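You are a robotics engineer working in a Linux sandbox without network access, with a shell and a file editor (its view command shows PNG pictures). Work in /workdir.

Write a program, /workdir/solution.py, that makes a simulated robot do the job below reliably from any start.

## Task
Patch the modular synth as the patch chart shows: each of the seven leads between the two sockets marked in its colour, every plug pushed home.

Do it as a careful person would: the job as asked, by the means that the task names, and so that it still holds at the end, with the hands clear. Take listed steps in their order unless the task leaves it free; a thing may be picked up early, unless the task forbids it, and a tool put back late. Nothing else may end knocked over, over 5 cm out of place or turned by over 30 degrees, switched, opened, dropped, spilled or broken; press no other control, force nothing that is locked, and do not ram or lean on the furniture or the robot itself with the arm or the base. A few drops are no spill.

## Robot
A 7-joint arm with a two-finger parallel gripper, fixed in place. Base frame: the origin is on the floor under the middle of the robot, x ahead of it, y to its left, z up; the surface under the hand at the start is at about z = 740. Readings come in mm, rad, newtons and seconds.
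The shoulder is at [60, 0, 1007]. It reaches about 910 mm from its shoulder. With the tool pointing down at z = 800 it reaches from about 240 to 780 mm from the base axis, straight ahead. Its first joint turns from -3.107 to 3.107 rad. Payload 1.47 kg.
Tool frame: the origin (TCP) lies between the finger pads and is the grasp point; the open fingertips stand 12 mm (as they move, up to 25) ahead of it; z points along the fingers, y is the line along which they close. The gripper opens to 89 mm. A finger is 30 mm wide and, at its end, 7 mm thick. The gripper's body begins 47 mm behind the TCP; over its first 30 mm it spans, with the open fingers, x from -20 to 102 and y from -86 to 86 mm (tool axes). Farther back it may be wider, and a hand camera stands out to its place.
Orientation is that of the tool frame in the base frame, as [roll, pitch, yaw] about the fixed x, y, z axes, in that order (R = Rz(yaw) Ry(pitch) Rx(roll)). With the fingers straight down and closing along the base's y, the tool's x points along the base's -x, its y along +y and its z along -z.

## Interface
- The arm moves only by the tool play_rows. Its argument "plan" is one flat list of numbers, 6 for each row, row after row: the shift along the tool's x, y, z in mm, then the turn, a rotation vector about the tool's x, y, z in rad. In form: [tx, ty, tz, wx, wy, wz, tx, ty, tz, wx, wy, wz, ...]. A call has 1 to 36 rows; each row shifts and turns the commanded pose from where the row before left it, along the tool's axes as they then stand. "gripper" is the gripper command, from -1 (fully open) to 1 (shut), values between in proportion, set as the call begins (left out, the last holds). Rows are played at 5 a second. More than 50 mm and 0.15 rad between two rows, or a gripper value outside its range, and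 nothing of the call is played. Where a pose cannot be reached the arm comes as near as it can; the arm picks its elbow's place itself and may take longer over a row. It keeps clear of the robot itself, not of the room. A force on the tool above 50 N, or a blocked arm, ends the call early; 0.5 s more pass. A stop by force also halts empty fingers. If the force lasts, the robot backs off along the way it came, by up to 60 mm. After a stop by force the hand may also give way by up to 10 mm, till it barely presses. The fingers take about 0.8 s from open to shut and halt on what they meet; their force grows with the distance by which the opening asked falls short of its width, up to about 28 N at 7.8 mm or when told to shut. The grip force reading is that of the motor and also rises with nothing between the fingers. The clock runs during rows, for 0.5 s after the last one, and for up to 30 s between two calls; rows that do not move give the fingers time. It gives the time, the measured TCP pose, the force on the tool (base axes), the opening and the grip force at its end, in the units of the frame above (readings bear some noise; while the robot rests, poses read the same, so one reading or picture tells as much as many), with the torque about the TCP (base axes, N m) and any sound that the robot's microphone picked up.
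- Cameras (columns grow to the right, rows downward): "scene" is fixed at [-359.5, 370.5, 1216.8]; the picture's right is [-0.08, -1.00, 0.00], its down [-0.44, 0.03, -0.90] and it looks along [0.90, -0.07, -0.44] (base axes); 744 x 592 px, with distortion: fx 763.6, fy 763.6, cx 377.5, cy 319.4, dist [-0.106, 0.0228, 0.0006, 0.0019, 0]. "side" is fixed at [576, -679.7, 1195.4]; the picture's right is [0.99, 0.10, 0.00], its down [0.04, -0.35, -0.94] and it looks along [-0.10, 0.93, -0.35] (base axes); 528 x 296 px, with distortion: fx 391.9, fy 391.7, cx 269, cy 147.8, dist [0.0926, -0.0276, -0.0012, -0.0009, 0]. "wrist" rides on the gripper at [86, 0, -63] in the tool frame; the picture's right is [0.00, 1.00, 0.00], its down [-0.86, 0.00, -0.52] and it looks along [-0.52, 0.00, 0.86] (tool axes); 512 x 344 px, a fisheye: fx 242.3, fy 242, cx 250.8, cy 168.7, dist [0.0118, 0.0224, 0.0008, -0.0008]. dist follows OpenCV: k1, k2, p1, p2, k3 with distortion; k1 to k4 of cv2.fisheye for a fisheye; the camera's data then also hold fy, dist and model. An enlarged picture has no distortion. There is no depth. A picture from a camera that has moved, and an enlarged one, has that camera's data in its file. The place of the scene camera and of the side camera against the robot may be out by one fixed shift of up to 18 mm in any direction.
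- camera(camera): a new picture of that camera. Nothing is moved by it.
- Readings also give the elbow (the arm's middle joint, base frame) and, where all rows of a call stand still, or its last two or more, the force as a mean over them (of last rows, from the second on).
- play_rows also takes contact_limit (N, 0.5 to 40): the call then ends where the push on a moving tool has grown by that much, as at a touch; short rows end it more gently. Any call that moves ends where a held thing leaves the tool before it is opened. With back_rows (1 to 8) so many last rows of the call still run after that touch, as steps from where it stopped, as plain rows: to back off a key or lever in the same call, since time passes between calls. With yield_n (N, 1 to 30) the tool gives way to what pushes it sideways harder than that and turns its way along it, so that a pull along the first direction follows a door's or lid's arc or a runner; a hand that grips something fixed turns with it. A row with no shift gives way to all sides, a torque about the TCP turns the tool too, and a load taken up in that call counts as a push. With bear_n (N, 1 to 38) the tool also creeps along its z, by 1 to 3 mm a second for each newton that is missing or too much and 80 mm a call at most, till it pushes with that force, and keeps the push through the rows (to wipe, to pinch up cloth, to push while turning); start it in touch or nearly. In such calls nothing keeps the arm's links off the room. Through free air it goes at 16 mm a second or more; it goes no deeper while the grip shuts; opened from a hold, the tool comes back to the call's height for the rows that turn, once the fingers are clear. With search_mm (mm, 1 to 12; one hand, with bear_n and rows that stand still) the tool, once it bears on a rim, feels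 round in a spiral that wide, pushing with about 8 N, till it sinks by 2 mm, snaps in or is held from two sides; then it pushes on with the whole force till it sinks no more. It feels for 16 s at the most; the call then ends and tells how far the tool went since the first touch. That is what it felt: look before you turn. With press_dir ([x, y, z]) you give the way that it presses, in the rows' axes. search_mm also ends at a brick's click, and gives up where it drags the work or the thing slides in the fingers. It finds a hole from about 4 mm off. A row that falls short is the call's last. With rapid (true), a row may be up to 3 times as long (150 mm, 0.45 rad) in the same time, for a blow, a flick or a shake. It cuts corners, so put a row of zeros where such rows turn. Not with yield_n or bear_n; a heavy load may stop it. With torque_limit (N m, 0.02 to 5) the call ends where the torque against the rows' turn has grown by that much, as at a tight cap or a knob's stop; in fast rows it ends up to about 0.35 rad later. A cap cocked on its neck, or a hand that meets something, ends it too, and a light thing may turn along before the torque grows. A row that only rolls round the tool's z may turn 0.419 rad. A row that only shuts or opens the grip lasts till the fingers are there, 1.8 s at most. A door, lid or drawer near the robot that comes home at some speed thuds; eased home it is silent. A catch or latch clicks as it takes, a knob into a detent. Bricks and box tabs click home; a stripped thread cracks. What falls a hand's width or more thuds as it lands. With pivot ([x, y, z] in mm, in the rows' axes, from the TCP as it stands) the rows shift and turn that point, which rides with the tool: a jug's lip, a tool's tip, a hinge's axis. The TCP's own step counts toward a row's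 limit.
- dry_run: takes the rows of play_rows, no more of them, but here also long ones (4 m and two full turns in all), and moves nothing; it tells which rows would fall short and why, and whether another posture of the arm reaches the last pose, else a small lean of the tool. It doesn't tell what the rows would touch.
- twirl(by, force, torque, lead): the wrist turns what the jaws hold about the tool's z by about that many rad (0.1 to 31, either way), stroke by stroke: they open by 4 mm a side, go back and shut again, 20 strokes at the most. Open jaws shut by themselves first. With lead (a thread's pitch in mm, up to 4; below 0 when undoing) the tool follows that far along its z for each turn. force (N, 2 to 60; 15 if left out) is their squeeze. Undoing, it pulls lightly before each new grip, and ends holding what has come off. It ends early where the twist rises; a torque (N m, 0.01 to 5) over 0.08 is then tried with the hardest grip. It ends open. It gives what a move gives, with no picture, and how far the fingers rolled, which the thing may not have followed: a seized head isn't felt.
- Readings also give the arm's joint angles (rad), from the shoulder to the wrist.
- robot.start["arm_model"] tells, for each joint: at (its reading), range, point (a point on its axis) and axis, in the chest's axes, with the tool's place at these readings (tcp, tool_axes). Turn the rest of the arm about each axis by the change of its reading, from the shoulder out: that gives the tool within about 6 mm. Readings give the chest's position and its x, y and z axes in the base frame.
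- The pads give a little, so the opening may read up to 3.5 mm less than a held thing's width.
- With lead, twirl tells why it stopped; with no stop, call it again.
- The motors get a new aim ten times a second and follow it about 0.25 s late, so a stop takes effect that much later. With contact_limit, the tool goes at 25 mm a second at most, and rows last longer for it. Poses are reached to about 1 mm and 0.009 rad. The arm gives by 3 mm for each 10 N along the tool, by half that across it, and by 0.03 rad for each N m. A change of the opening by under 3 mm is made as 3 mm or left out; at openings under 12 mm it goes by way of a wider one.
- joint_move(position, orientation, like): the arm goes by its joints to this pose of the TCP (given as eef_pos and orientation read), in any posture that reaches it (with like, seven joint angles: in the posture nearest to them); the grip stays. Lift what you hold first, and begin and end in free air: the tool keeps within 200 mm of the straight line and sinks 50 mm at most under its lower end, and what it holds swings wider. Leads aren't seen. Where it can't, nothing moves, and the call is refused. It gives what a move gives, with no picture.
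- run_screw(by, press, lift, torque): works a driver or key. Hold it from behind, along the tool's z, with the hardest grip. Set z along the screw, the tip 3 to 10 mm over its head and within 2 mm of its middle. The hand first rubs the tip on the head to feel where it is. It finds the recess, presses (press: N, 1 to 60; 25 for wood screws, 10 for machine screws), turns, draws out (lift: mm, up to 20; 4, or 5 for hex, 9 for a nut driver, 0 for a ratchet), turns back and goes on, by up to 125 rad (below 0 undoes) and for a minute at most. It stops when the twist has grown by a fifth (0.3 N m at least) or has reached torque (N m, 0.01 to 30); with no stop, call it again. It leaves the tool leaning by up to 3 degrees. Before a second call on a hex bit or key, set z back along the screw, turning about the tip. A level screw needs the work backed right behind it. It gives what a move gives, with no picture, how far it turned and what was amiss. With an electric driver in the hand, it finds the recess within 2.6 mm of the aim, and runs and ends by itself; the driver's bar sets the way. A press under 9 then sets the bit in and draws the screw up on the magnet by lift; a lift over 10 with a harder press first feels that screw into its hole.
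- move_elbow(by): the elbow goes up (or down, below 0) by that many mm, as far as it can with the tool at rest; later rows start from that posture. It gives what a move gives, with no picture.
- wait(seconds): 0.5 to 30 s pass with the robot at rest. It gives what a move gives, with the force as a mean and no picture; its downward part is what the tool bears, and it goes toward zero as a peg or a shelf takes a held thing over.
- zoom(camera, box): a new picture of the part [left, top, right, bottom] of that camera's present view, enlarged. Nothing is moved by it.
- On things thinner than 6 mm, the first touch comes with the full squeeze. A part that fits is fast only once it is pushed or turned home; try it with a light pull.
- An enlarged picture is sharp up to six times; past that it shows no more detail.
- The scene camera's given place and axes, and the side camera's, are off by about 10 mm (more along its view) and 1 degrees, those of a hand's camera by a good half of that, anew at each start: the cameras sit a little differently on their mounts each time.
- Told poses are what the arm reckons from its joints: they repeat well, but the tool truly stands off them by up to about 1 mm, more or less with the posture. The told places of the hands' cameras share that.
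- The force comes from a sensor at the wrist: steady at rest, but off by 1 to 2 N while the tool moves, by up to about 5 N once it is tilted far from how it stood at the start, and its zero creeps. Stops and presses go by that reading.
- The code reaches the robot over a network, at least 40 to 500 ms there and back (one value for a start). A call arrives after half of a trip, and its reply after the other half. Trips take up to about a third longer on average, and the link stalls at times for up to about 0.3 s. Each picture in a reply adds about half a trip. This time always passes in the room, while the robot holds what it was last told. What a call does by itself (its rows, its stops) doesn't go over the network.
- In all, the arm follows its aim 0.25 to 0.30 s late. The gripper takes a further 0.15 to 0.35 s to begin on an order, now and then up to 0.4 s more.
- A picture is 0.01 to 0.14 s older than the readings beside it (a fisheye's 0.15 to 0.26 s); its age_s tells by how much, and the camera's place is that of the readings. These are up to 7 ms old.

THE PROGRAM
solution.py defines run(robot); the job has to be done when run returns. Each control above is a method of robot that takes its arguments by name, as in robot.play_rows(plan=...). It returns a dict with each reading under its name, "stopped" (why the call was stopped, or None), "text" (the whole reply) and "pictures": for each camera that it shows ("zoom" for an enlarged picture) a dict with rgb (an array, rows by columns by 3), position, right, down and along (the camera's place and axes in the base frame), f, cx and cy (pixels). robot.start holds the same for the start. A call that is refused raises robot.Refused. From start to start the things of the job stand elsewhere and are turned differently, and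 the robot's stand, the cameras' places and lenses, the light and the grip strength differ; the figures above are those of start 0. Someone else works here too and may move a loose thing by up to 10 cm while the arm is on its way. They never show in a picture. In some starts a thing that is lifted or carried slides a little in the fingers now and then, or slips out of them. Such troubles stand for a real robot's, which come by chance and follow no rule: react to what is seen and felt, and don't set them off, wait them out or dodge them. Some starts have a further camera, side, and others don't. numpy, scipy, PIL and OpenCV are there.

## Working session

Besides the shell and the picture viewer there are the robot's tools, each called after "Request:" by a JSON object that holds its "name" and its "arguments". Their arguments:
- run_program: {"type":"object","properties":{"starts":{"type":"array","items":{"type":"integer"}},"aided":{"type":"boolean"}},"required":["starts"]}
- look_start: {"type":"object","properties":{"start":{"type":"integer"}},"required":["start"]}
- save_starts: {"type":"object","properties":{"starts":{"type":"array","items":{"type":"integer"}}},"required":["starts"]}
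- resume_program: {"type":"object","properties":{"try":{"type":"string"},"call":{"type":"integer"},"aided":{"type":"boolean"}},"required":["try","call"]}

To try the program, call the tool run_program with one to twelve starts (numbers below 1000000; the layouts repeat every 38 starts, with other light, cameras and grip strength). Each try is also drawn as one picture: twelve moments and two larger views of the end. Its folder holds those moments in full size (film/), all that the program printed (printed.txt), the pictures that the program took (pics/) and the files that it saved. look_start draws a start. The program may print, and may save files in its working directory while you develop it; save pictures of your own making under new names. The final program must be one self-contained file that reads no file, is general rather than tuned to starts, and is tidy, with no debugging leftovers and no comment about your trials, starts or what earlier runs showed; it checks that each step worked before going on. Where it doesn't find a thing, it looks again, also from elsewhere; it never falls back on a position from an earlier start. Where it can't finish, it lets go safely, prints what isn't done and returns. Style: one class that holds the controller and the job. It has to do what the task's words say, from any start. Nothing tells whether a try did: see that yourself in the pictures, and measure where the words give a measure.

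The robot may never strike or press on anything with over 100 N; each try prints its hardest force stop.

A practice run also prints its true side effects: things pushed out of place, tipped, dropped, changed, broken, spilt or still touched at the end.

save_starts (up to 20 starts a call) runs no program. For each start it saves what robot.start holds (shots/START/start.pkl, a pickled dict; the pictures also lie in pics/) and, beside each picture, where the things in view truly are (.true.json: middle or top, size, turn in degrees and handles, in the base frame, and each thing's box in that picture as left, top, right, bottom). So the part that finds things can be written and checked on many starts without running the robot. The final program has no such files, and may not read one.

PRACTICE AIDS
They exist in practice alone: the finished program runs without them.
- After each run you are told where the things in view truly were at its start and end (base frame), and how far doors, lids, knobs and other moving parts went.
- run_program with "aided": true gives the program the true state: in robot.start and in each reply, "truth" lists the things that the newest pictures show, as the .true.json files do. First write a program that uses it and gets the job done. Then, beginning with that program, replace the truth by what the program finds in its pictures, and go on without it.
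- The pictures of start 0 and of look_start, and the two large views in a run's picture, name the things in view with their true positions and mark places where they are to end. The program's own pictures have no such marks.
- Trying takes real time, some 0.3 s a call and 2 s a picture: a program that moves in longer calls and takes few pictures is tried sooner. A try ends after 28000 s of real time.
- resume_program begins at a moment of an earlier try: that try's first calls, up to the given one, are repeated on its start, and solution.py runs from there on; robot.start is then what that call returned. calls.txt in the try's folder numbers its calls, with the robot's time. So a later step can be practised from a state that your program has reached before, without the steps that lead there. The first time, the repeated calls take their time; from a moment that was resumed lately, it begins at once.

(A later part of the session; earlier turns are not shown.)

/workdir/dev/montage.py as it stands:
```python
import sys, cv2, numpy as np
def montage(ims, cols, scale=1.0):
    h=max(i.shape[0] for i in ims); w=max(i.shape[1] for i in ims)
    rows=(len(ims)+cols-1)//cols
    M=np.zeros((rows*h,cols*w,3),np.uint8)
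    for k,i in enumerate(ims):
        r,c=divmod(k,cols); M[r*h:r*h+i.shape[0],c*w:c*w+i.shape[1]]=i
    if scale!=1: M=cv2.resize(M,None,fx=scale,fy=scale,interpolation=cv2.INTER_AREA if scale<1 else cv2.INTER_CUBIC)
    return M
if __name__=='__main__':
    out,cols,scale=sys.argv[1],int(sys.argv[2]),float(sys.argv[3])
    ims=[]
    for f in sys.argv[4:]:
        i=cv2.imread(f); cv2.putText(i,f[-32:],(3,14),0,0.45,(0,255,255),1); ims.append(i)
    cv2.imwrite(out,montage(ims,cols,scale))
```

Request:
{"name": "run_program", "arguments": {"starts": [2,5,3,8], "aided": true}}

```text
start 2: the program ran to its end; ended at 452 s after 301 calls; force stops 0; side effects: mod yellow lead a is still touched; picture: runs/037_start2/film.png
truly, at the start (base frame, mm): red patch lead middle [503.0, 220.0, 742.0]; red patch plug middle [466.0, 127.0, 745.0], turned 174.0 degrees; red patch plug middle [510.0, 121.0, 745.0], turned 174.0 degrees; yellow patch lead middle [351.0, -404.0, 742.0]; yellow patch plug middle [281.0, -333.0, 745.0], turned -146.0 degrees; yellow patch plug middle [319.0, -310.0, 745.0], turned -145.0 degrees; purple patch lead middle [605.0, -468.0, 742.0]; purple patch plug middle [563.0, -378.0, 745.0], turned -165.0 degrees; purple patch plug middle [606.0, -369.0, 745.0], turned -164.0 degrees; blue patch lead middle [319.0, 95.0, 742.0]; blue patch plug middle [320.0, -4.0, 745.0], turned -164.0 degrees; blue patch plug middle [362.0, 5.0, 745.0], turned -165.0 degrees; green patch lead middle [615.0, 213.0, 742.0]; green patch plug middle [577.0, 121.0, 745.0], turned 174.0 degrees; green patch plug middle [620.0, 114.0, 745.0], turned 174.0 degrees; orange patch lead middle [456.0, -494.0, 742.0]
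truly, at the end (base frame, mm): red patch lead middle [506.0, 221.0, 743.0]; red patch plug middle [481.0, 130.0, 746.0], turned 179.0 degrees; red patch plug middle [510.0, 121.0, 745.0], turned 171.0 degrees; yellow patch lead middle [404.0, -111.0, 836.0]; yellow patch plug middle [399.0, -192.0, 868.0], turned 31.0 degrees; yellow patch plug middle [311.0, -32.0, 749.0], turned -101.0 degrees; purple patch lead middle [605.0, -468.0, 742.0]; purple patch plug middle [563.0, -378.0, 745.0], turned -165.0 degrees; purple patch plug middle [606.0, -369.0, 745.0], turned -164.0 degrees; blue patch lead middle [313.0, 99.0, 743.0]; blue patch plug middle [318.0, -2.0, 745.0], turned -163.0 degrees; blue patch plug middle [376.0, 20.0, 746.0], turned 24.0 degrees; green patch lead middle [615.0, 213.0, 742.0]; green patch plug middle [577.0, 121.0, 745.0], turned 174.0 degrees; green patch plug middle [620.0, 114.0, 745.0], turned 174.0 degrees; orange patch lead middle [456.0, -494.0, 742.0]

start 5: the program ran to its end; ended at 478 s after 292 calls; force stops 0; side effects: none; picture: runs/037_start5/film.png
truly, at the start (base frame, mm): red patch lead middle [517.0, 242.0, 742.0]; red patch plug middle [484.0, 148.0, 745.0], turned 177.0 degrees; red patch plug middle [528.0, 143.0, 745.0], turned 176.0 degrees; yellow patch lead middle [297.0, -313.0, 742.0]; yellow patch plug middle [313.0, -214.0, 745.0], turned 160.0 degrees; yellow patch plug middle [354.0, -231.0, 745.0], turned 161.0 degrees; purple patch lead middle [523.0, -513.0, 744.0]; purple patch plug middle [538.0, -415.0, 745.0], turned -111.0 degrees; purple patch plug middle [572.0, -429.0, 745.0], turned 163.0 degrees; blue patch lead middle [367.0, 52.0, 742.0]; blue patch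 plug middle [351.0, -33.0, 745.0], turned 167.0 degrees; blue patch plug middle [393.0, -46.0, 745.0], turned 160.0 degrees; green patch lead middle [592.0, 229.0, 742.0]; green patch plug middle [598.0, 130.0, 745.0], turned -161.0 degrees; green patch plug middle [640.0, 142.0, 745.0], turned -161.0 degrees; orange patch lead middle [478.0, -487.0, 743.0]
truly, at the end (base frame, mm): red patch lead middle [517.0, 242.0, 742.0]; red patch plug middle [484.0, 148.0, 745.0], turned 177.0 degrees; red patch plug middle [528.0, 143.0, 745.0], turned 176.0 degrees; yellow patch lead middle [390.0, -162.0, 748.0]; yellow patch plug middle [374.0, -96.0, 747.0], turned -89.0 degrees; yellow patch plug middle [341.0, -73.0, 746.0], turned -171.0 degrees; purple patch lead middle [523.0, -513.0, 744.0]; purple patch plug middle [538.0, -415.0, 745.0], turned -111.0 degrees; purple patch plug middle [572.0, -429.0, 745.0], turned 163.0 degrees; blue patch lead middle [375.0, 51.0, 743.0]; blue patch plug middle [368.0, -37.0, 745.0], turned 168.0 degrees; blue patch plug middle [401.0, -44.0, 746.0], turned 159.0 degrees; green patch lead middle [592.0, 229.0, 742.0]; green patch plug middle [598.0, 130.0, 745.0], turned -161.0 degrees; green patch plug middle [640.0, 142.0, 745.0], turned -161.0 degrees; orange patch lead middle [478.0, -487.0, 743.0]
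Failed('the plug slipped out of the fingers')

start 3: the program ran to its end; ended at 416 s after 290 calls; force stops 0; side effects: mod yellow lead a is still touched; picture: runs/037_start3/film.png
truly, at the start (base frame, mm): red patch lead middle [507.0, 228.0, 742.0]; red patch plug middle [491.0, 130.0, 745.0], turned -173.0 degrees; red patch plug middle [535.0, 133.0, 745.0], turned -174.0 degrees; yellow patch lead middle [338.0, -301.0, 742.0]; yellow patch plug middle [343.0, -201.0, 745.0], turned 167.0 degrees; yellow patch plug middle [386.0, -213.0, 745.0], turned 167.0 degrees; purple patch lead middle [527.0, -519.0, 742.0]; purple patch plug middle [523.0, -419.0, 745.0], turned 172.0 degrees; purple patch plug middle [566.0, -427.0, 745.0], turned 173.0 degrees; blue patch lead middle [298.0, 48.0, 745.0]; blue patch plug middle [315.0, -50.0, 745.0], turned -152.0 degrees; blue patch plug middle [355.0, -30.0, 745.0], turned 120.0 degrees; green patch lead middle [603.0, 218.0, 742.0]; green patch plug middle [566.0, 126.0, 745.0], turned 174.0 degrees; green patch plug middle [609.0, 119.0, 745.0], turned 174.0 degrees; orange patch lead middle [443.0, -506.0, 742.0]
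truly, at the end (base frame, mm): red patch lead middle [507.0, 228.0, 742.0]; red patch plug middle [491.0, 130.0, 745.0], turned -173.0 degrees; red patch plug middle [535.0, 133.0, 745.0], turned -174.0 degrees; yellow patch lead middle [469.0, -118.0, 838.0]; yellow patch plug middle [435.0, -121.0, 867.0], turned -50.0 degrees; yellow patch plug middle [376.0, -76.0, 753.0], turned -85.0 degrees; purple patch lead middle [527.0, -519.0, 742.0]; purple patch plug middle [523.0, -419.0, 745.0], turned 172.0 degrees; purple patch plug middle [566.0, -427.0, 745.0], turned 173.0 degrees; blue patch lead middle [299.0, 48.0, 745.0]; blue patch plug middle [315.0, -50.0, 746.0], turned -152.0 degrees; blue patch plug middle [366.0, -26.0, 745.0], turned -148.0 degrees; green patch lead middle [603.0, 218.0, 742.0]; green patch plug middle [566.0, 126.0, 745.0], turned 174.0 degrees; green patch plug middle [609.0, 119.0, 745.0], turned 174.0 degrees; orange patch lead middle [443.0, -506.0, 742.0]

start 8: the program ran to its end; ended at 418 s after 325 calls; force stops 0; side effects: mod yellow lead a is still touched; picture: runs/037_start8/film.png
truly, at the start (base frame, mm): red patch lead middle [515.0, 183.0, 742.0]; red patch plug middle [482.0, 90.0, 745.0], turned 175.0 degrees; red patch plug middle [525.0, 85.0, 745.0], turned 175.0 degrees; yellow patch lead middle [317.0, -362.0, 742.0]; yellow patch plug middle [270.0, -274.0, 745.0], turned -162.0 degrees; yellow patch plug middle [313.0, -262.0, 745.0], turned -161.0 degrees; purple patch lead middle [511.0, -578.0, 743.0]; purple patch plug middle [521.0, -479.0, 745.0], turned -109.0 degrees; purple patch plug middle [563.0, -492.0, 745.0], turned -180.0 degrees; blue patch lead middle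 [374.0, 20.0, 742.0]; blue patch plug middle [319.0, -62.0, 745.0], turned 161.0 degrees; blue patch plug middle [360.0, -78.0, 745.0], turned 160.0 degrees; green patch lead middle [592.0, 182.0, 742.0]; green patch plug middle [593.0, 83.0, 745.0], turned -163.0 degrees; green patch plug middle [636.0, 93.0, 745.0], turned -163.0 degrees; orange patch lead middle [530.0, -508.0, 743.0]
truly, at the end (base frame, mm): red patch lead middle [515.0, 183.0, 742.0]; red patch plug middle [482.0, 90.0, 745.0], turned 175.0 degrees; red patch plug middle [525.0, 85.0, 745.0], turned 175.0 degrees; yellow patch lead middle [434.0, -143.0, 843.0]; yellow patch plug middle [396.0, -210.0, 863.0], turned 9.0 degrees; yellow patch plug middle [356.0, -74.0, 752.0], turned -98.0 degrees; purple patch lead middle [511.0, -578.0, 743.0]; purple patch plug middle [521.0, -479.0, 745.0], turned -109.0 degrees; purple patch plug middle [563.0, -492.0, 745.0], turned -180.0 degrees; blue patch lead middle [395.0, 13.0, 742.0]; blue patch plug middle [329.0, -65.0, 745.0], turned 152.0 degrees; blue patch plug middle [366.0, -78.0, 745.0], turned 145.0 degrees; green patch lead middle [592.0, 182.0, 742.0]; green patch plug middle [593.0, 83.0, 745.0], turned -163.0 degrees; green patch plug middle [636.0, 93.0, 745.0], turned -163.0 degrees; orange patch lead middle [530.0, -508.0, 743.0]
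```

```bash
cd /workdir; for s in 2 5 3 8; do echo start $s; cat runs/037_start$s/trials.txt; grep -c REFUSED runs/037_start$s/log.txt; done; python3 dev/montage.py dev/out/m.jpg 6 0.42 runs/037_start2/d_*.jpg runs/037_start8/d_*.jpg
```

```text
start 2
(1, 4) old way -1 side 20 [array([190., -98.,  11.])] 64
(1, 4) calm way -1 side 20 [array([ 158., -133.,   10.])] 83
(1, 4) arc way -1 side 20 [array([ 137., -114.,   13.])] 105
(1, 4) arc-skew way -1 side 20 [array([  99., -135.,   11.])] 127
(1, 4) calm-skew way -1 side 20 [array([  99., -135.,   11.])] 147
(1, 4) arc-anti way -1 side 20 [array([ 102., -140.,   11.])] 169
(0, 5) old way -1 side 30 [array([  63., -246.,  -16.])] 189
(0, 5) calm way -1 side 30 [array([ 120., -171.,    8.])] 210
(0, 5) arc way -1 side 30 [array([ 134., -155.,    9.])] 233
(0, 5) arc-skew way -1 side 30 [array([ 136., -153.,    9.])] 256
(0, 5) calm-skew way -1 side 30 [array([ 114., -174.,    8.])] 277
(0, 5) arc-anti way -1 side 30 [array([ 138., -151.,    9.])] 300
0
start 5
(1, 4) old way -1 side 10 [array([ 169., -103.,   13.])] 64
(1, 4) calm way -1 side 10 [array([ 147., -114.,   13.])] 83
(1, 4) arc way -1 side 10 [array([ 159., -101.,   13.])] 104
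(1, 4) arc-skew way -1 side 20 [array([  73., -142.,   10.])] 126
(1, 4) calm-skew way -1 side 20 [array([ 137., -126.,   11.])] 146
(1, 4) arc-anti way -1 side 20 [array([ 135., -128.,   11.])] 168
(0, 5) old way -1 side 10 [array([ 149., -136.,   10.])] 187
(0, 5) calm way -1 side 10 [array([ 139., -144.,   10.])] 208
(0, 5) arc way -1 side 10 [array([ 146., -138.,   10.])] 231
(0, 5) arc-skew way -1 side 30 [array([ 132., -156.,    9.])] 255
(0, 5) calm-skew way -1 side 30 [array([ 144., -141.,   10.])] 277
0
start 3
(1, 4) old way -1 side 0 [array([  43., -103.,   15.])] 64
(1, 4) calm way -1 side 0 [array([ 81., -93.,  17.])] 83
(1, 4) arc way -1 side 0 [array([ 118., -142.,   15.])] 104
(1, 4) arc-skew way -1 side 20 [array([ 102., -137.,   11.])] 125
(1, 4) calm-skew way -1 side 20 [array([ 104., -139.,   11.])] 144
(1, 4) arc-anti way -1 side -40 [array([  75., -104.,   16.])] 165
(0, 5) old way -1 side 10 [array([ 133., -159.,    8.])] 183
(0, 5) calm way -1 side 10 [array([ 118., -147.,   10.])] 203
(0, 5) arc way -1 side 10 [array([ 116., -146.,   10.])] 225
(0, 5) arc-skew way -1 side 20 [array([ 126., -142.,   10.])] 247
(0, 5) calm-skew way -1 side 20 [array([  47., -163.,    9.])] 267
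(0, 5) arc-anti way -1 side -50 [array([  92., -118.,   14.])] 289
0
start 8
(1, 4) old way -1 side 0 [array([147., -86.,  15.])] 72
(1, 4) calm way -1 side 0 [array([ 135., -119.,   11.])] 92
(1, 4) arc way -1 side 0 [array([ 107., -144.,   18.])] 114
(1, 4) arc-skew way -1 side 20 [array([ 122., -150.,   12.])] 136
(1, 4) calm-skew way -1 side 20 [array([  35., -141.,    9.])] 156
(1, 4) arc-anti way -1 side 0 [array([ 141., -137.,   10.])] 178
(0, 5) old way -1 side 10 [array([  90., -252.,  -15.])] 197
(0, 5) calm way -1 side 10 [array([ 156., -162.,    8.])] 217
(0, 5) arc way -1 side 10 [array([ 169., -145.,    8.])] 239
(0, 5) arc-skew way -1 side 20 [array([ 138., -168.,    8.])] 261
(0, 5) calm-skew way -1 side 20 [array([  79., -198.,    6.])] 282
(0, 5) arc-anti way -1 side 10 [array([ 125., -117.,   12.])] 304
20
```

View /workdir/dev/out/m.jpg

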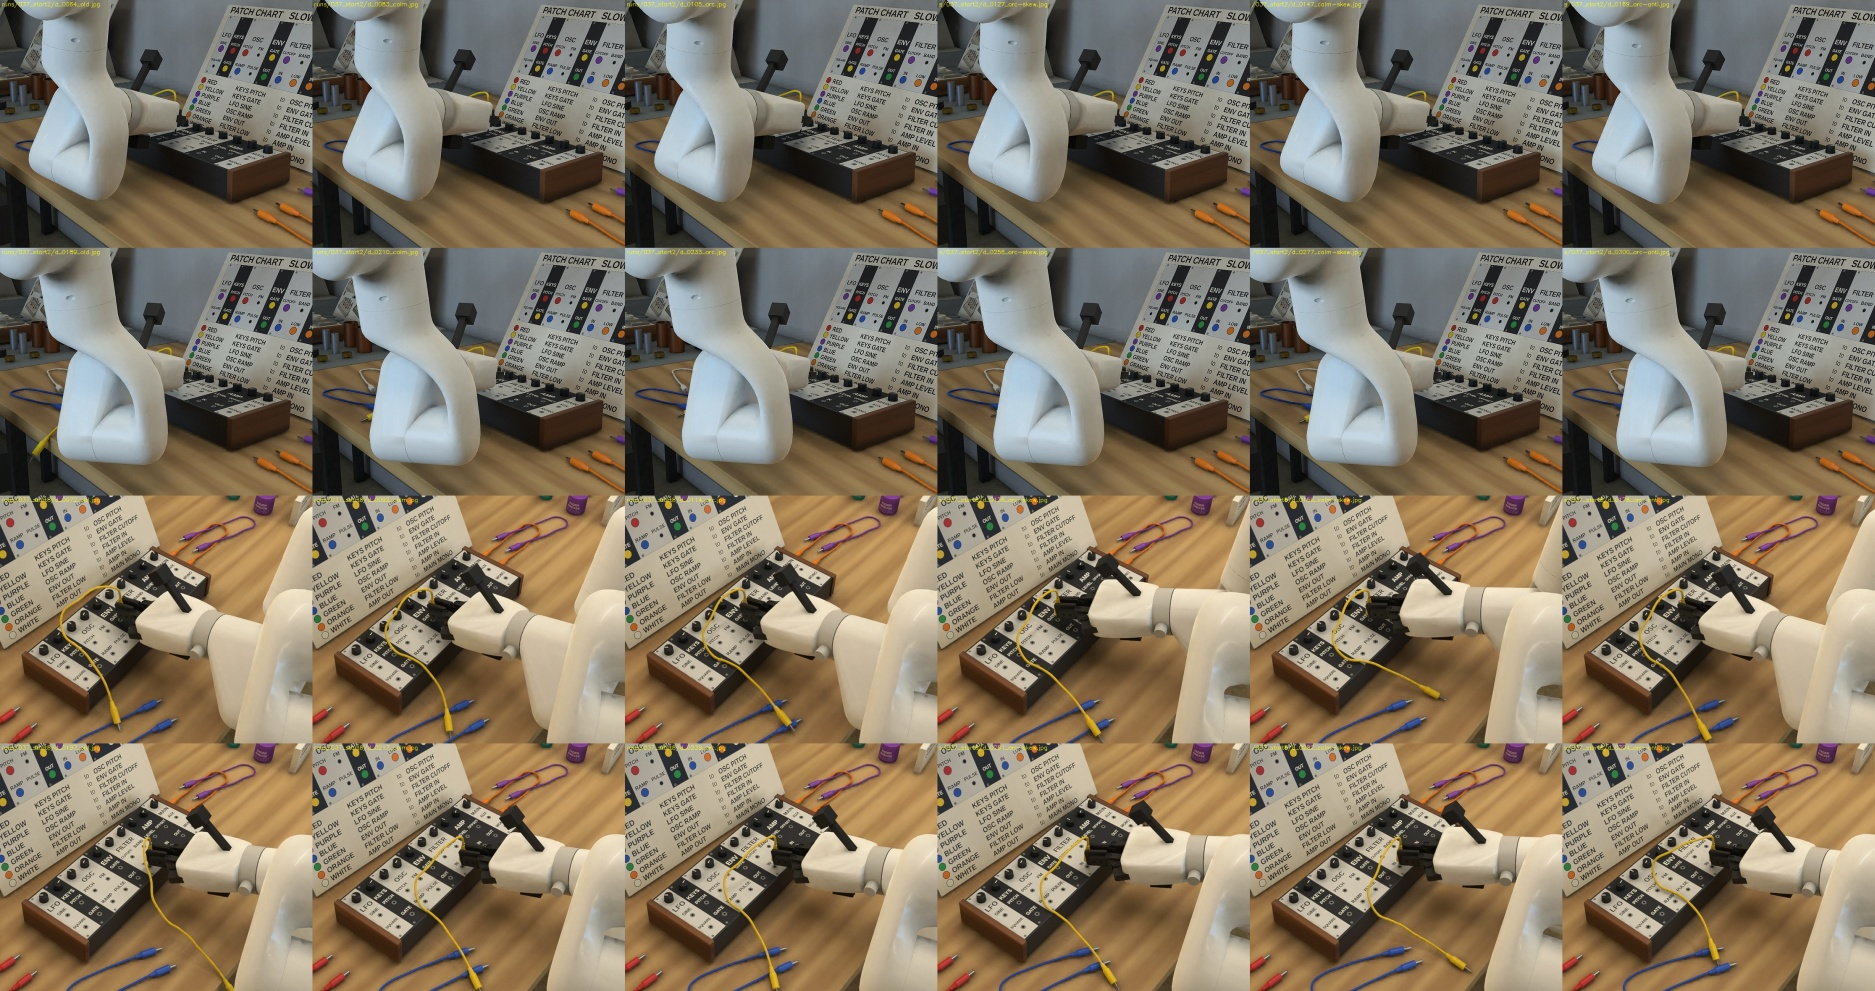

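```bash
cd /workdir; ls; ls src dev; wc -l src/*.py; ls runs | tail -20
```

```text
dev
pics
runs
shots
solution.py
src
start0
dev:
_sol.py
at.sh
cal12.pkl
ck.py
coarse.pkl
col.py
data.py
e1.py
e10.py
e11.py
e12.py
e13.py
e14.py
e2.py
e3.py
e4.py
e5.py
e6.py
e7.py
e8.py
e9.py
ed.py
geo.py
hi.sh
kin.py
lib0.py
load.py
mk.py
montage.py
out
pic.py
rec.py
show.sh
src_031
src_swivel
t1.py
t10.py
t11.py
t12.py
t13.py
t14.py
t15.py
t16.py
t17.py
t18.py
t19.py
t2.py
t3.py
t4.py
t5.py
t6.py
t7.py
t8.py
t9.py
t_cal.py
t_ch.py
t_ch0.py
t_coarse.py
t_col.py
t_gr.py
t_held.py
t_held2.py
t_kin.py
t_pl.py
t_pl2.py
t_pl3.py
t_pl4.py

src:
00_head.py
10_geom.py
15_arm.py
20_synth.py
25_chart.py
30_plugs.py
40_room.py
45_grips.py
60_job.py
62_find.py
64_take.py
66_plug.py
68_main.py
   67 src/00_head.py
  145 src/10_geom.py
  121 src/15_arm.py
  156 src/20_synth.py
   58 src/25_chart.py
  272 src/30_plugs.py
  138 src/40_room.py
  104 src/45_grips.py
  265 src/60_job.py
   82 src/62_find.py
  214 src/64_take.py
  156 src/66_plug.py
   32 src/68_main.py
 1810 total
030_start1
030_start12
030_start8
031_start0
031_start1
031_start12
031_start14
031_start2
031_start3
031_start5
031_start8
032_start12
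033_start8
034_start0
035_start0
036_start2
037_start2
037_start3
037_start5
037_start8
```

```bash
cd /workdir; cat src/00_head.py src/10_geom.py src/15_arm.py
```

```text
"""Patch a modular synth as its patch chart shows.

A lying plug is taken by a corner of the finger pads with the hand leaning back over its cord,
so that it stands upright once the hand has swung a quarter turn.  It is set into its socket,
gripped anew and pushed until it snaps.  Lengths are in mm, angles in rad, forces in N.
"""
from contextlib import suppress
from dataclasses import dataclass, replace
from itertools import product

import cv2
import numpy as np
from scipy import ndimage, optimize
from scipy.spatial.transform import Rotation

UP = np.array([0.0, 0.0, 1.0])
TABLE = 740.0

# The synth, in its own frame: u along the rows, v toward the knobs, origin amid the sockets.
PANEL_HEIGHT = 53.0
PITCH = 35.0
ROW_V = (-19.5, 19.5)
LIGHT_COLUMNS = (0, 2, 3, 5, 6, 9)
PANEL_V = (-36.8, 91.7)
CASE_U, CASE_V = 188.0, (-43.0, 98.0)
KNOB_V = 72.5
SOCKETS = [(row, column) for row in range(2) for column in range(10)]

# The chart, in its own frame: amid the sockets of its drawing, x to the right, y up along it.
CHART_SCALE, CHART_HEIGHT, CHART_LEAN = 1.114, 152.5, np.radians(30)
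CHART_BOX = ((-216, -178, -12), (216, 134, 3))

# Colours of the leads and of what lies behind them, as shares of the light modules' colour.
COLOURS = {"red": (0.9, 0.24, 0.22), "yellow": (1.1, 0.93, 0.22), "purple": (0.63, 0.35, 0.85),
           "blue": (0.25, 0.42, 0.88), "green": (0.27, 0.69, 0.36), "orange": (1.12, 0.6, 0.22),
           "white": (1.15, 1.14, 1.12)}
WOOD, CHEEK, BLACK = (0.88, 0.72, 0.5), (0.5, 0.31, 0.19), (0.2, 0.2, 0.21)

# A plug, along its axis from the barrel's front shoulder.
PIN_LENGTH = 14.0
BARREL_LENGTH, BARREL_RADIUS, CHAMFER = 24.0, 5.5, 0.6
PLUG_BACK = 36.0
PROFILE = (BARREL_LENGTH, 26.0, PLUG_BACK), (BARREL_RADIUS, 4.05, 2.8)

# How far under the top of a socket's nut a pin's tip meets the panel, and the socket's spring.
RIM_DEPTH, DETENT = 1.8, 8.5

# A lead: how high it is held to hang free, and how far apart its plugs' backs may be once one is in.
HANGING, TETHER = 345.0, 215.0

# Where a lead's second plug is landed (from the first one's socket, and v), and how far the hand is turned toward it.
LANDING, ASKEW = (90.0, -190.0), 0.45
DESCENT = (0, HANGING, 2), (0.1, HANGING - 110, 0), (0.4, 170, 0)

# How far around a standing plug, and how high over the panel, its cord may loop.
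LOOP_RADIUS, LOOP_HEIGHT = 85.0, 160.0

# The hand: the rear corner of the fingertips, and the point of their ends that pushes, in the tool frame.
CORNER, LEDGE = np.array([-15.0, 0.0, 25.5]), np.array([-15.0, 0.0, 19.0])
CAMERA, CAMERA_TILT, LINK_RADIUS = np.array([86.0, 0.0, -63.0]), -0.54, 52.0
GAP, NARROW, GRIP_DEPTH = 22.0, 18.0, 4.7

# The mast on the robot's stand, from the shoulder; and how near to its axis the upper arm may come.
MAST, MAST_ROOM = np.array([-180.0, 150.0, 0.0]), 105.0

# Beyond this far to the synth's side, things up to this height may stand; behind it is the wall.
WORK_U, WORK_V, UNKNOWN_HEIGHT = 400.0, 330.0, 170.0


# ---------------------------------------------------------------- geometry

def unit(v):
    v = np.asarray(v, float)
    return v / np.maximum(np.linalg.norm(v, axis=-1, keepdims=True), 1e-12)


def turn(vector):
    """Rotation matrix of a rotation vector."""
    return cv2.Rodrigues(np.asarray(vector, float))[0]


def turn_between(a, b):
    """Rotation vector, in base axes, that takes orientation a to b."""
    return Rotation.from_matrix(b @ a.T).as_rotvec()


def axes(z, x):
    """Orientation with this z axis and its x axis nearest to x."""
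    z = unit(z)
    x = unit(x - z * np.dot(x, z))
    return np.column_stack([x, np.cross(z, x), z])


def heading(angle):
    return np.array([np.cos(angle), np.sin(angle), 0.0])


def bearing_of(direction):
    return np.arctan2(direction[1], direction[0])


def wrapped(angle):
    return (angle + np.pi) % (2 * np.pi) - np.pi


def softened(errors):
    """Errors, in spreads, with the large ones made to count less."""
    return errors / (1 + (errors / 2) ** 2) ** 0.35


def stance(R):
    """An orientation of the hand as its swing from pointing down (x, y) and its camera's heading."""
    side = np.cross(-UP, R[:, 2])
    swing = unit(side) * np.arctan2(np.linalg.norm(side), -R[2, 2])
    return np.array([swing[0], swing[1], bearing_of(turn(-swing) @ R[:, 0])])


def from_stance(values):
    return turn([values[0], values[1], 0.0]) @ axes(-UP, heading(values[2]))


def leaning(camera, lean):
    """Orientation with the camera at this heading and the fingers leaning that far toward it."""
    ahead = heading(camera)
    return axes(ahead * np.sin(lean) - UP * np.cos(lean), ahead)


@dataclass
class Frame:
    """A place and orientation in the base frame."""
    p: np.ndarray
    R: np.ndarray

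    def out(self, local):
        return self.p + np.asarray(local, float) @ self.R.T

    def into(self, points):
        return (np.asarray(points, float) - self.p) @ self.R

    def shifted(self, by):
        return Frame(self.p + by, self.R)


def stacked(frames):
    return np.array([frame.p for frame in frames]), np.array([frame.R for frame in frames])


def upright(x, y, z, yaw):
    return Frame(np.array([x, y, z], float), axes(UP, heading(yaw)))


def socket_place(socket):
    row, column = socket
    return np.array([(column - 4.5) * PITCH, ROW_V[row], 0.0])


@dataclass
class View:
    """A picture with its camera (axes: right, down, along) and its likeness to each lead's colour."""
    rgb: np.ndarray
    frame: Frame
    focal: np.ndarray
    centre: np.ndarray
    dist: np.ndarray = None
    fisheye: bool = False
    likes: dict = None

    @classmethod
    def of(cls, picture):
        R = axes(picture["along"], np.asarray(picture["right"], float))
        return cls(np.asarray(picture["rgb"]), Frame(np.array(picture["position"], float), R),
                   np.array([picture["f"], picture.get("fy", picture["f"])]),
                   np.array([picture["cx"], picture["cy"]]), picture.get("dist"),
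                   picture.get("model") == "fisheye")

    def project(self, points):
        """Pixels of points; those behind the camera land far outside the picture."""
        q = self.frame.into(points)
        ahead = q[..., 2:] > 1.0
        xy = q[..., :2] / np.where(ahead, q[..., 2:], 1.0)
        if self.dist is not None:
            k = self.dist
            r = np.maximum(np.linalg.norm(xy, axis=-1, keepdims=True), 1e-9)
            if self.fisheye:
                t = np.arctan(r)
                xy = xy * t * (1 + k[0] * t ** 2 + k[1] * t ** 4 + k[2] * t ** 6 + k[3] * t ** 8) / r
            else:
                xy = xy * (1 + k[0] * r ** 2 + k[1] * r ** 4)
                ahead = ahead & (r < 1.2)
        return np.where(ahead, xy * self.focal + self.centre, -1e4)

    def rays(self, pixels):
        """Directions of the pixels of an enlarged picture."""
        xy = (np.asarray(pixels, float) - self.centre) / self.focal
        return unit(np.concatenate([xy, np.ones_like(xy[..., :1])], -1)) @ self.frame.R.T

    def holds(self, pixels, margin=0):
        height, width = self.rgb.shape[:2]
        return ((pixels >= margin) & (pixels <= np.array([width, height]) - 1 - margin)).all(-1)

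    def sample(self, points, image=None):
        """The picture's (or this image's) values at a 2-D array of points, and which are in view."""
        pixels = self.project(points).astype(np.float32)
        image = self.rgb.astype(np.float32) if image is None else image
        values = cv2.remap(image, pixels[..., 0], pixels[..., 1], cv2.INTER_LINEAR,
                           borderMode=cv2.BORDER_REPLICATE)
        return values, self.holds(pixels)


def plane_grid(frame, us, vs):
    u, v = np.meshgrid(us, vs)
    return frame.out(np.stack([u, v, np.zeros_like(u)], -1))


# ---------------------------------------------------------------- the arm's kinematics

@dataclass
class Chain:
    """The joints of the arm; its methods take a stack of postures."""
    at: np.ndarray
    limits: np.ndarray
    points: np.ndarray
    spins: np.ndarray
    tool: Frame

    @classmethod
    def of(cls, start):
        model, chest = start["arm_model"], np.array(start["chest position"])
        x, _, z = np.array(model["tool_axes"])
        return cls(np.array(model["at"]), np.array(model["range"]), np.array(model["point"]) + chest,
                   unit(model["axis"]), Frame(np.array(model["tcp"]) + chest, axes(z, x)))

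    def forward(self, q):
        """Place and orientation of the tool, and a point and the axis of each joint."""
        R, shift = np.tile(np.eye(3), (len(q), 1, 1)), np.zeros((len(q), 3))
        points, spins = [], []
        for point, spin, angle in zip(self.points, self.spins, (q - self.at).T):
            points.append(R @ point + shift)
            spins.append(R @ spin)
            R = R @ Rotation.from_rotvec(angle[:, None] * spin).as_matrix()
            shift = points[-1] - R @ point
        return R @ self.tool.p + shift, R @ self.tool.R, np.stack(points, 1), np.stack(spins, 1)

    def poses(self, q):
        return [Frame(*pose) for pose in zip(*self.forward(q)[:2])] if len(q) else []

    def from_mast(self, points, spins):
        """The upper arm's room to spare from the mast, and its slope with the joints."""
        shoulder, arm = points[:, 1], (points[:, 2] + points[:, 3]) / 2 - points[:, 1]
        share = np.clip(arm @ MAST / (1 + (arm[:, :2] ** 2).sum(1)), 0, 1)[:, None]
        off = (share * arm - MAST) * [1, 1, 0]
        slope = np.cross(spins, (shoulder + share * arm)[:, None] - points) @ unit(off)[..., None]
        return np.linalg.norm(off, axis=1) - MAST_ROOM, slope[..., 0] * (np.arange(7) < 3)

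    def strain(self, q, joints=None):
        """How awkward postures are, near a joint's end or the mast or with the elbow swung out; slope and bend of it."""
        margin = np.array([0.6, 0.4, 0.4, 0.4, 0.6, 0.4, 0.6])
        near = q - np.clip(q, self.limits[:, 0] + margin, self.limits[:, 1] - margin)
        over = q - np.clip(q, self.limits[:, 0] + 0.12, self.limits[:, 1] - 0.12)
        weight = np.array([0, 0.1, 0.15, 0, 0.1, 0, 0])
        room, slope = self.from_mast(*(joints or self.forward(q)[2:]))
        close = np.minimum(room / 20 - 1.5, 0)[:, None]
        slope = slope / 20 * (close < 0)
        bend = 4 * (near != 0) + 200 * (over != 0) + weight
        return ((4 * near ** 2 + 200 * over ** 2 + weight * q ** 2).sum(1) + close[:, 0] ** 2,
                4 * near + 200 * over + weight * q + close * slope,
                bend[:, None] * np.eye(7) + slope[:, None] * slope[..., None])

    def solve(self, p, R, q, steps=40):
        """Easy postures near q that put the tool at these poses, and whether they do."""
        for step in range(steps + 1):
            at, facing, points, spins = self.forward(q)
            error = np.hstack([(p - at) / 300,
                               Rotation.from_matrix(R @ facing.transpose(0, 2, 1)).as_rotvec()])
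            if step == steps:
                return q, np.linalg.norm(error, axis=1) < 0.004
            J = np.concatenate([np.cross(spins, at[:, None] - points) / 300, spins], 2)
            _, slope, bend = self.strain(q, (points, spins))
            damping = bend + (0.6 if step < steps - 2 else 6.0) * np.eye(7)
            dq = np.linalg.solve(2e4 * J @ J.transpose(0, 2, 1) + damping,
                                 2e4 * J @ error[..., None] - slope[..., None])[..., 0]
            q = q + dq / np.maximum(1, np.abs(dq).max(1, keepdims=True) / 0.4)

    def postures(self, poses, like=None, pull=0.0):
        """The easiest posture for each pose, drawn toward a given one, and its cost (infinite if out of reach)."""
        p, R = stacked(poses)
        bearing = np.arctan2(p[:, 1], p[:, 0] - self.points[0, 0])
        roll = wrapped(bearing - np.array([stance(r)[2] for r in R]))
        seeds = [] if like is None else [np.tile(like, (len(p), 1))]
        for last in (roll, roll - 2 * np.pi * np.sign(roll)):
            seeds.append(np.tile([0.0, 0.3, 0.0, 2.0, 0.0, 1.0, 0.0], (len(p), 1)))
            seeds[-1][:, 0], seeds[-1][:, 6] = bearing, np.clip(last, -2.8, 2.8)
            level = R[:, 2, 0] > 0.85
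            seeds[-1][level, 1:] = [0.9, 0.0, 2.3, 0.0, -1.2, 0.0]
        q, reached = self.solve(np.vstack([p] * len(seeds)), np.vstack([R] * len(seeds)), np.vstack(seeds))
        cost = self.strain(q)[0] + (0 if like is None else pull * np.linalg.norm(q - like, axis=1))
        cost = np.where(reached, cost, np.inf).reshape(len(seeds), -1)
        return q.reshape(len(seeds), -1, 7)[cost.argmin(0), np.arange(len(p))], cost.min(0)

    def trace(self, q, paths):
        """Tracks of postures, beginning with q, that follow paths of as many poses each; and whether they do."""
        tracks, follows = [q], True
        for poses in zip(*paths):
            q, reached = self.solve(*stacked(poses), q, 8)
            follows = follows & reached & (np.abs(q - tracks[-1]).max(1) < 0.7)
            tracks.append(q)
        return np.stack(tracks, 1), follows

    def sweep(self, first, last, height, radius):
        """Postures from one to another, with the tool this high over its lower end.

        It goes straight, or, given a radius, round the base and at least so far from it.
        """
        ends = self.forward(np.array([first, last]))[0]
        radii = np.hypot(ends[:, 0], ends[:, 1])
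        tops = np.column_stack([ends[:, :2] * np.maximum(1, radius / radii)[:, None],
                                np.maximum(ends[:, 2], ends[:, 2].min() + height)])
        corners = np.vstack([ends[0], tops, ends[1]])
        lengths = np.linalg.norm(np.diff(corners, axis=0), axis=1) + [1, 1 + 150 * np.abs(last - first).max(), 1]

        def between(*values):
            return np.interp(np.linspace(0, lengths.sum(), 49), np.r_[0, np.cumsum(lengths)], values)

        p = np.column_stack([between(*values) for values in corners.T])
        if radius:
            p[:, :2] = unit(p[:, :2]) * between(*np.hypot(corners[:, 0], corners[:, 1]))[:, None]
        q = first + np.outer(between(0, 0, 1, 1), last - first)
        for _ in range(10):
            at, _, points, spins = self.forward(q)
            J = np.cross(spins, at[:, None] - points)
            dq = (J @ np.linalg.solve(J.transpose(0, 2, 1) @ J + 3000 * np.eye(3), (p - at)[..., None]))[..., 0]
            q = np.clip(q + dq / np.maximum(1, np.abs(dq).max(1, keepdims=True) / 0.3), *(self.limits + [0.08, -0.08]).T)
        return np.vstack([first, q[1:-1], last])
```

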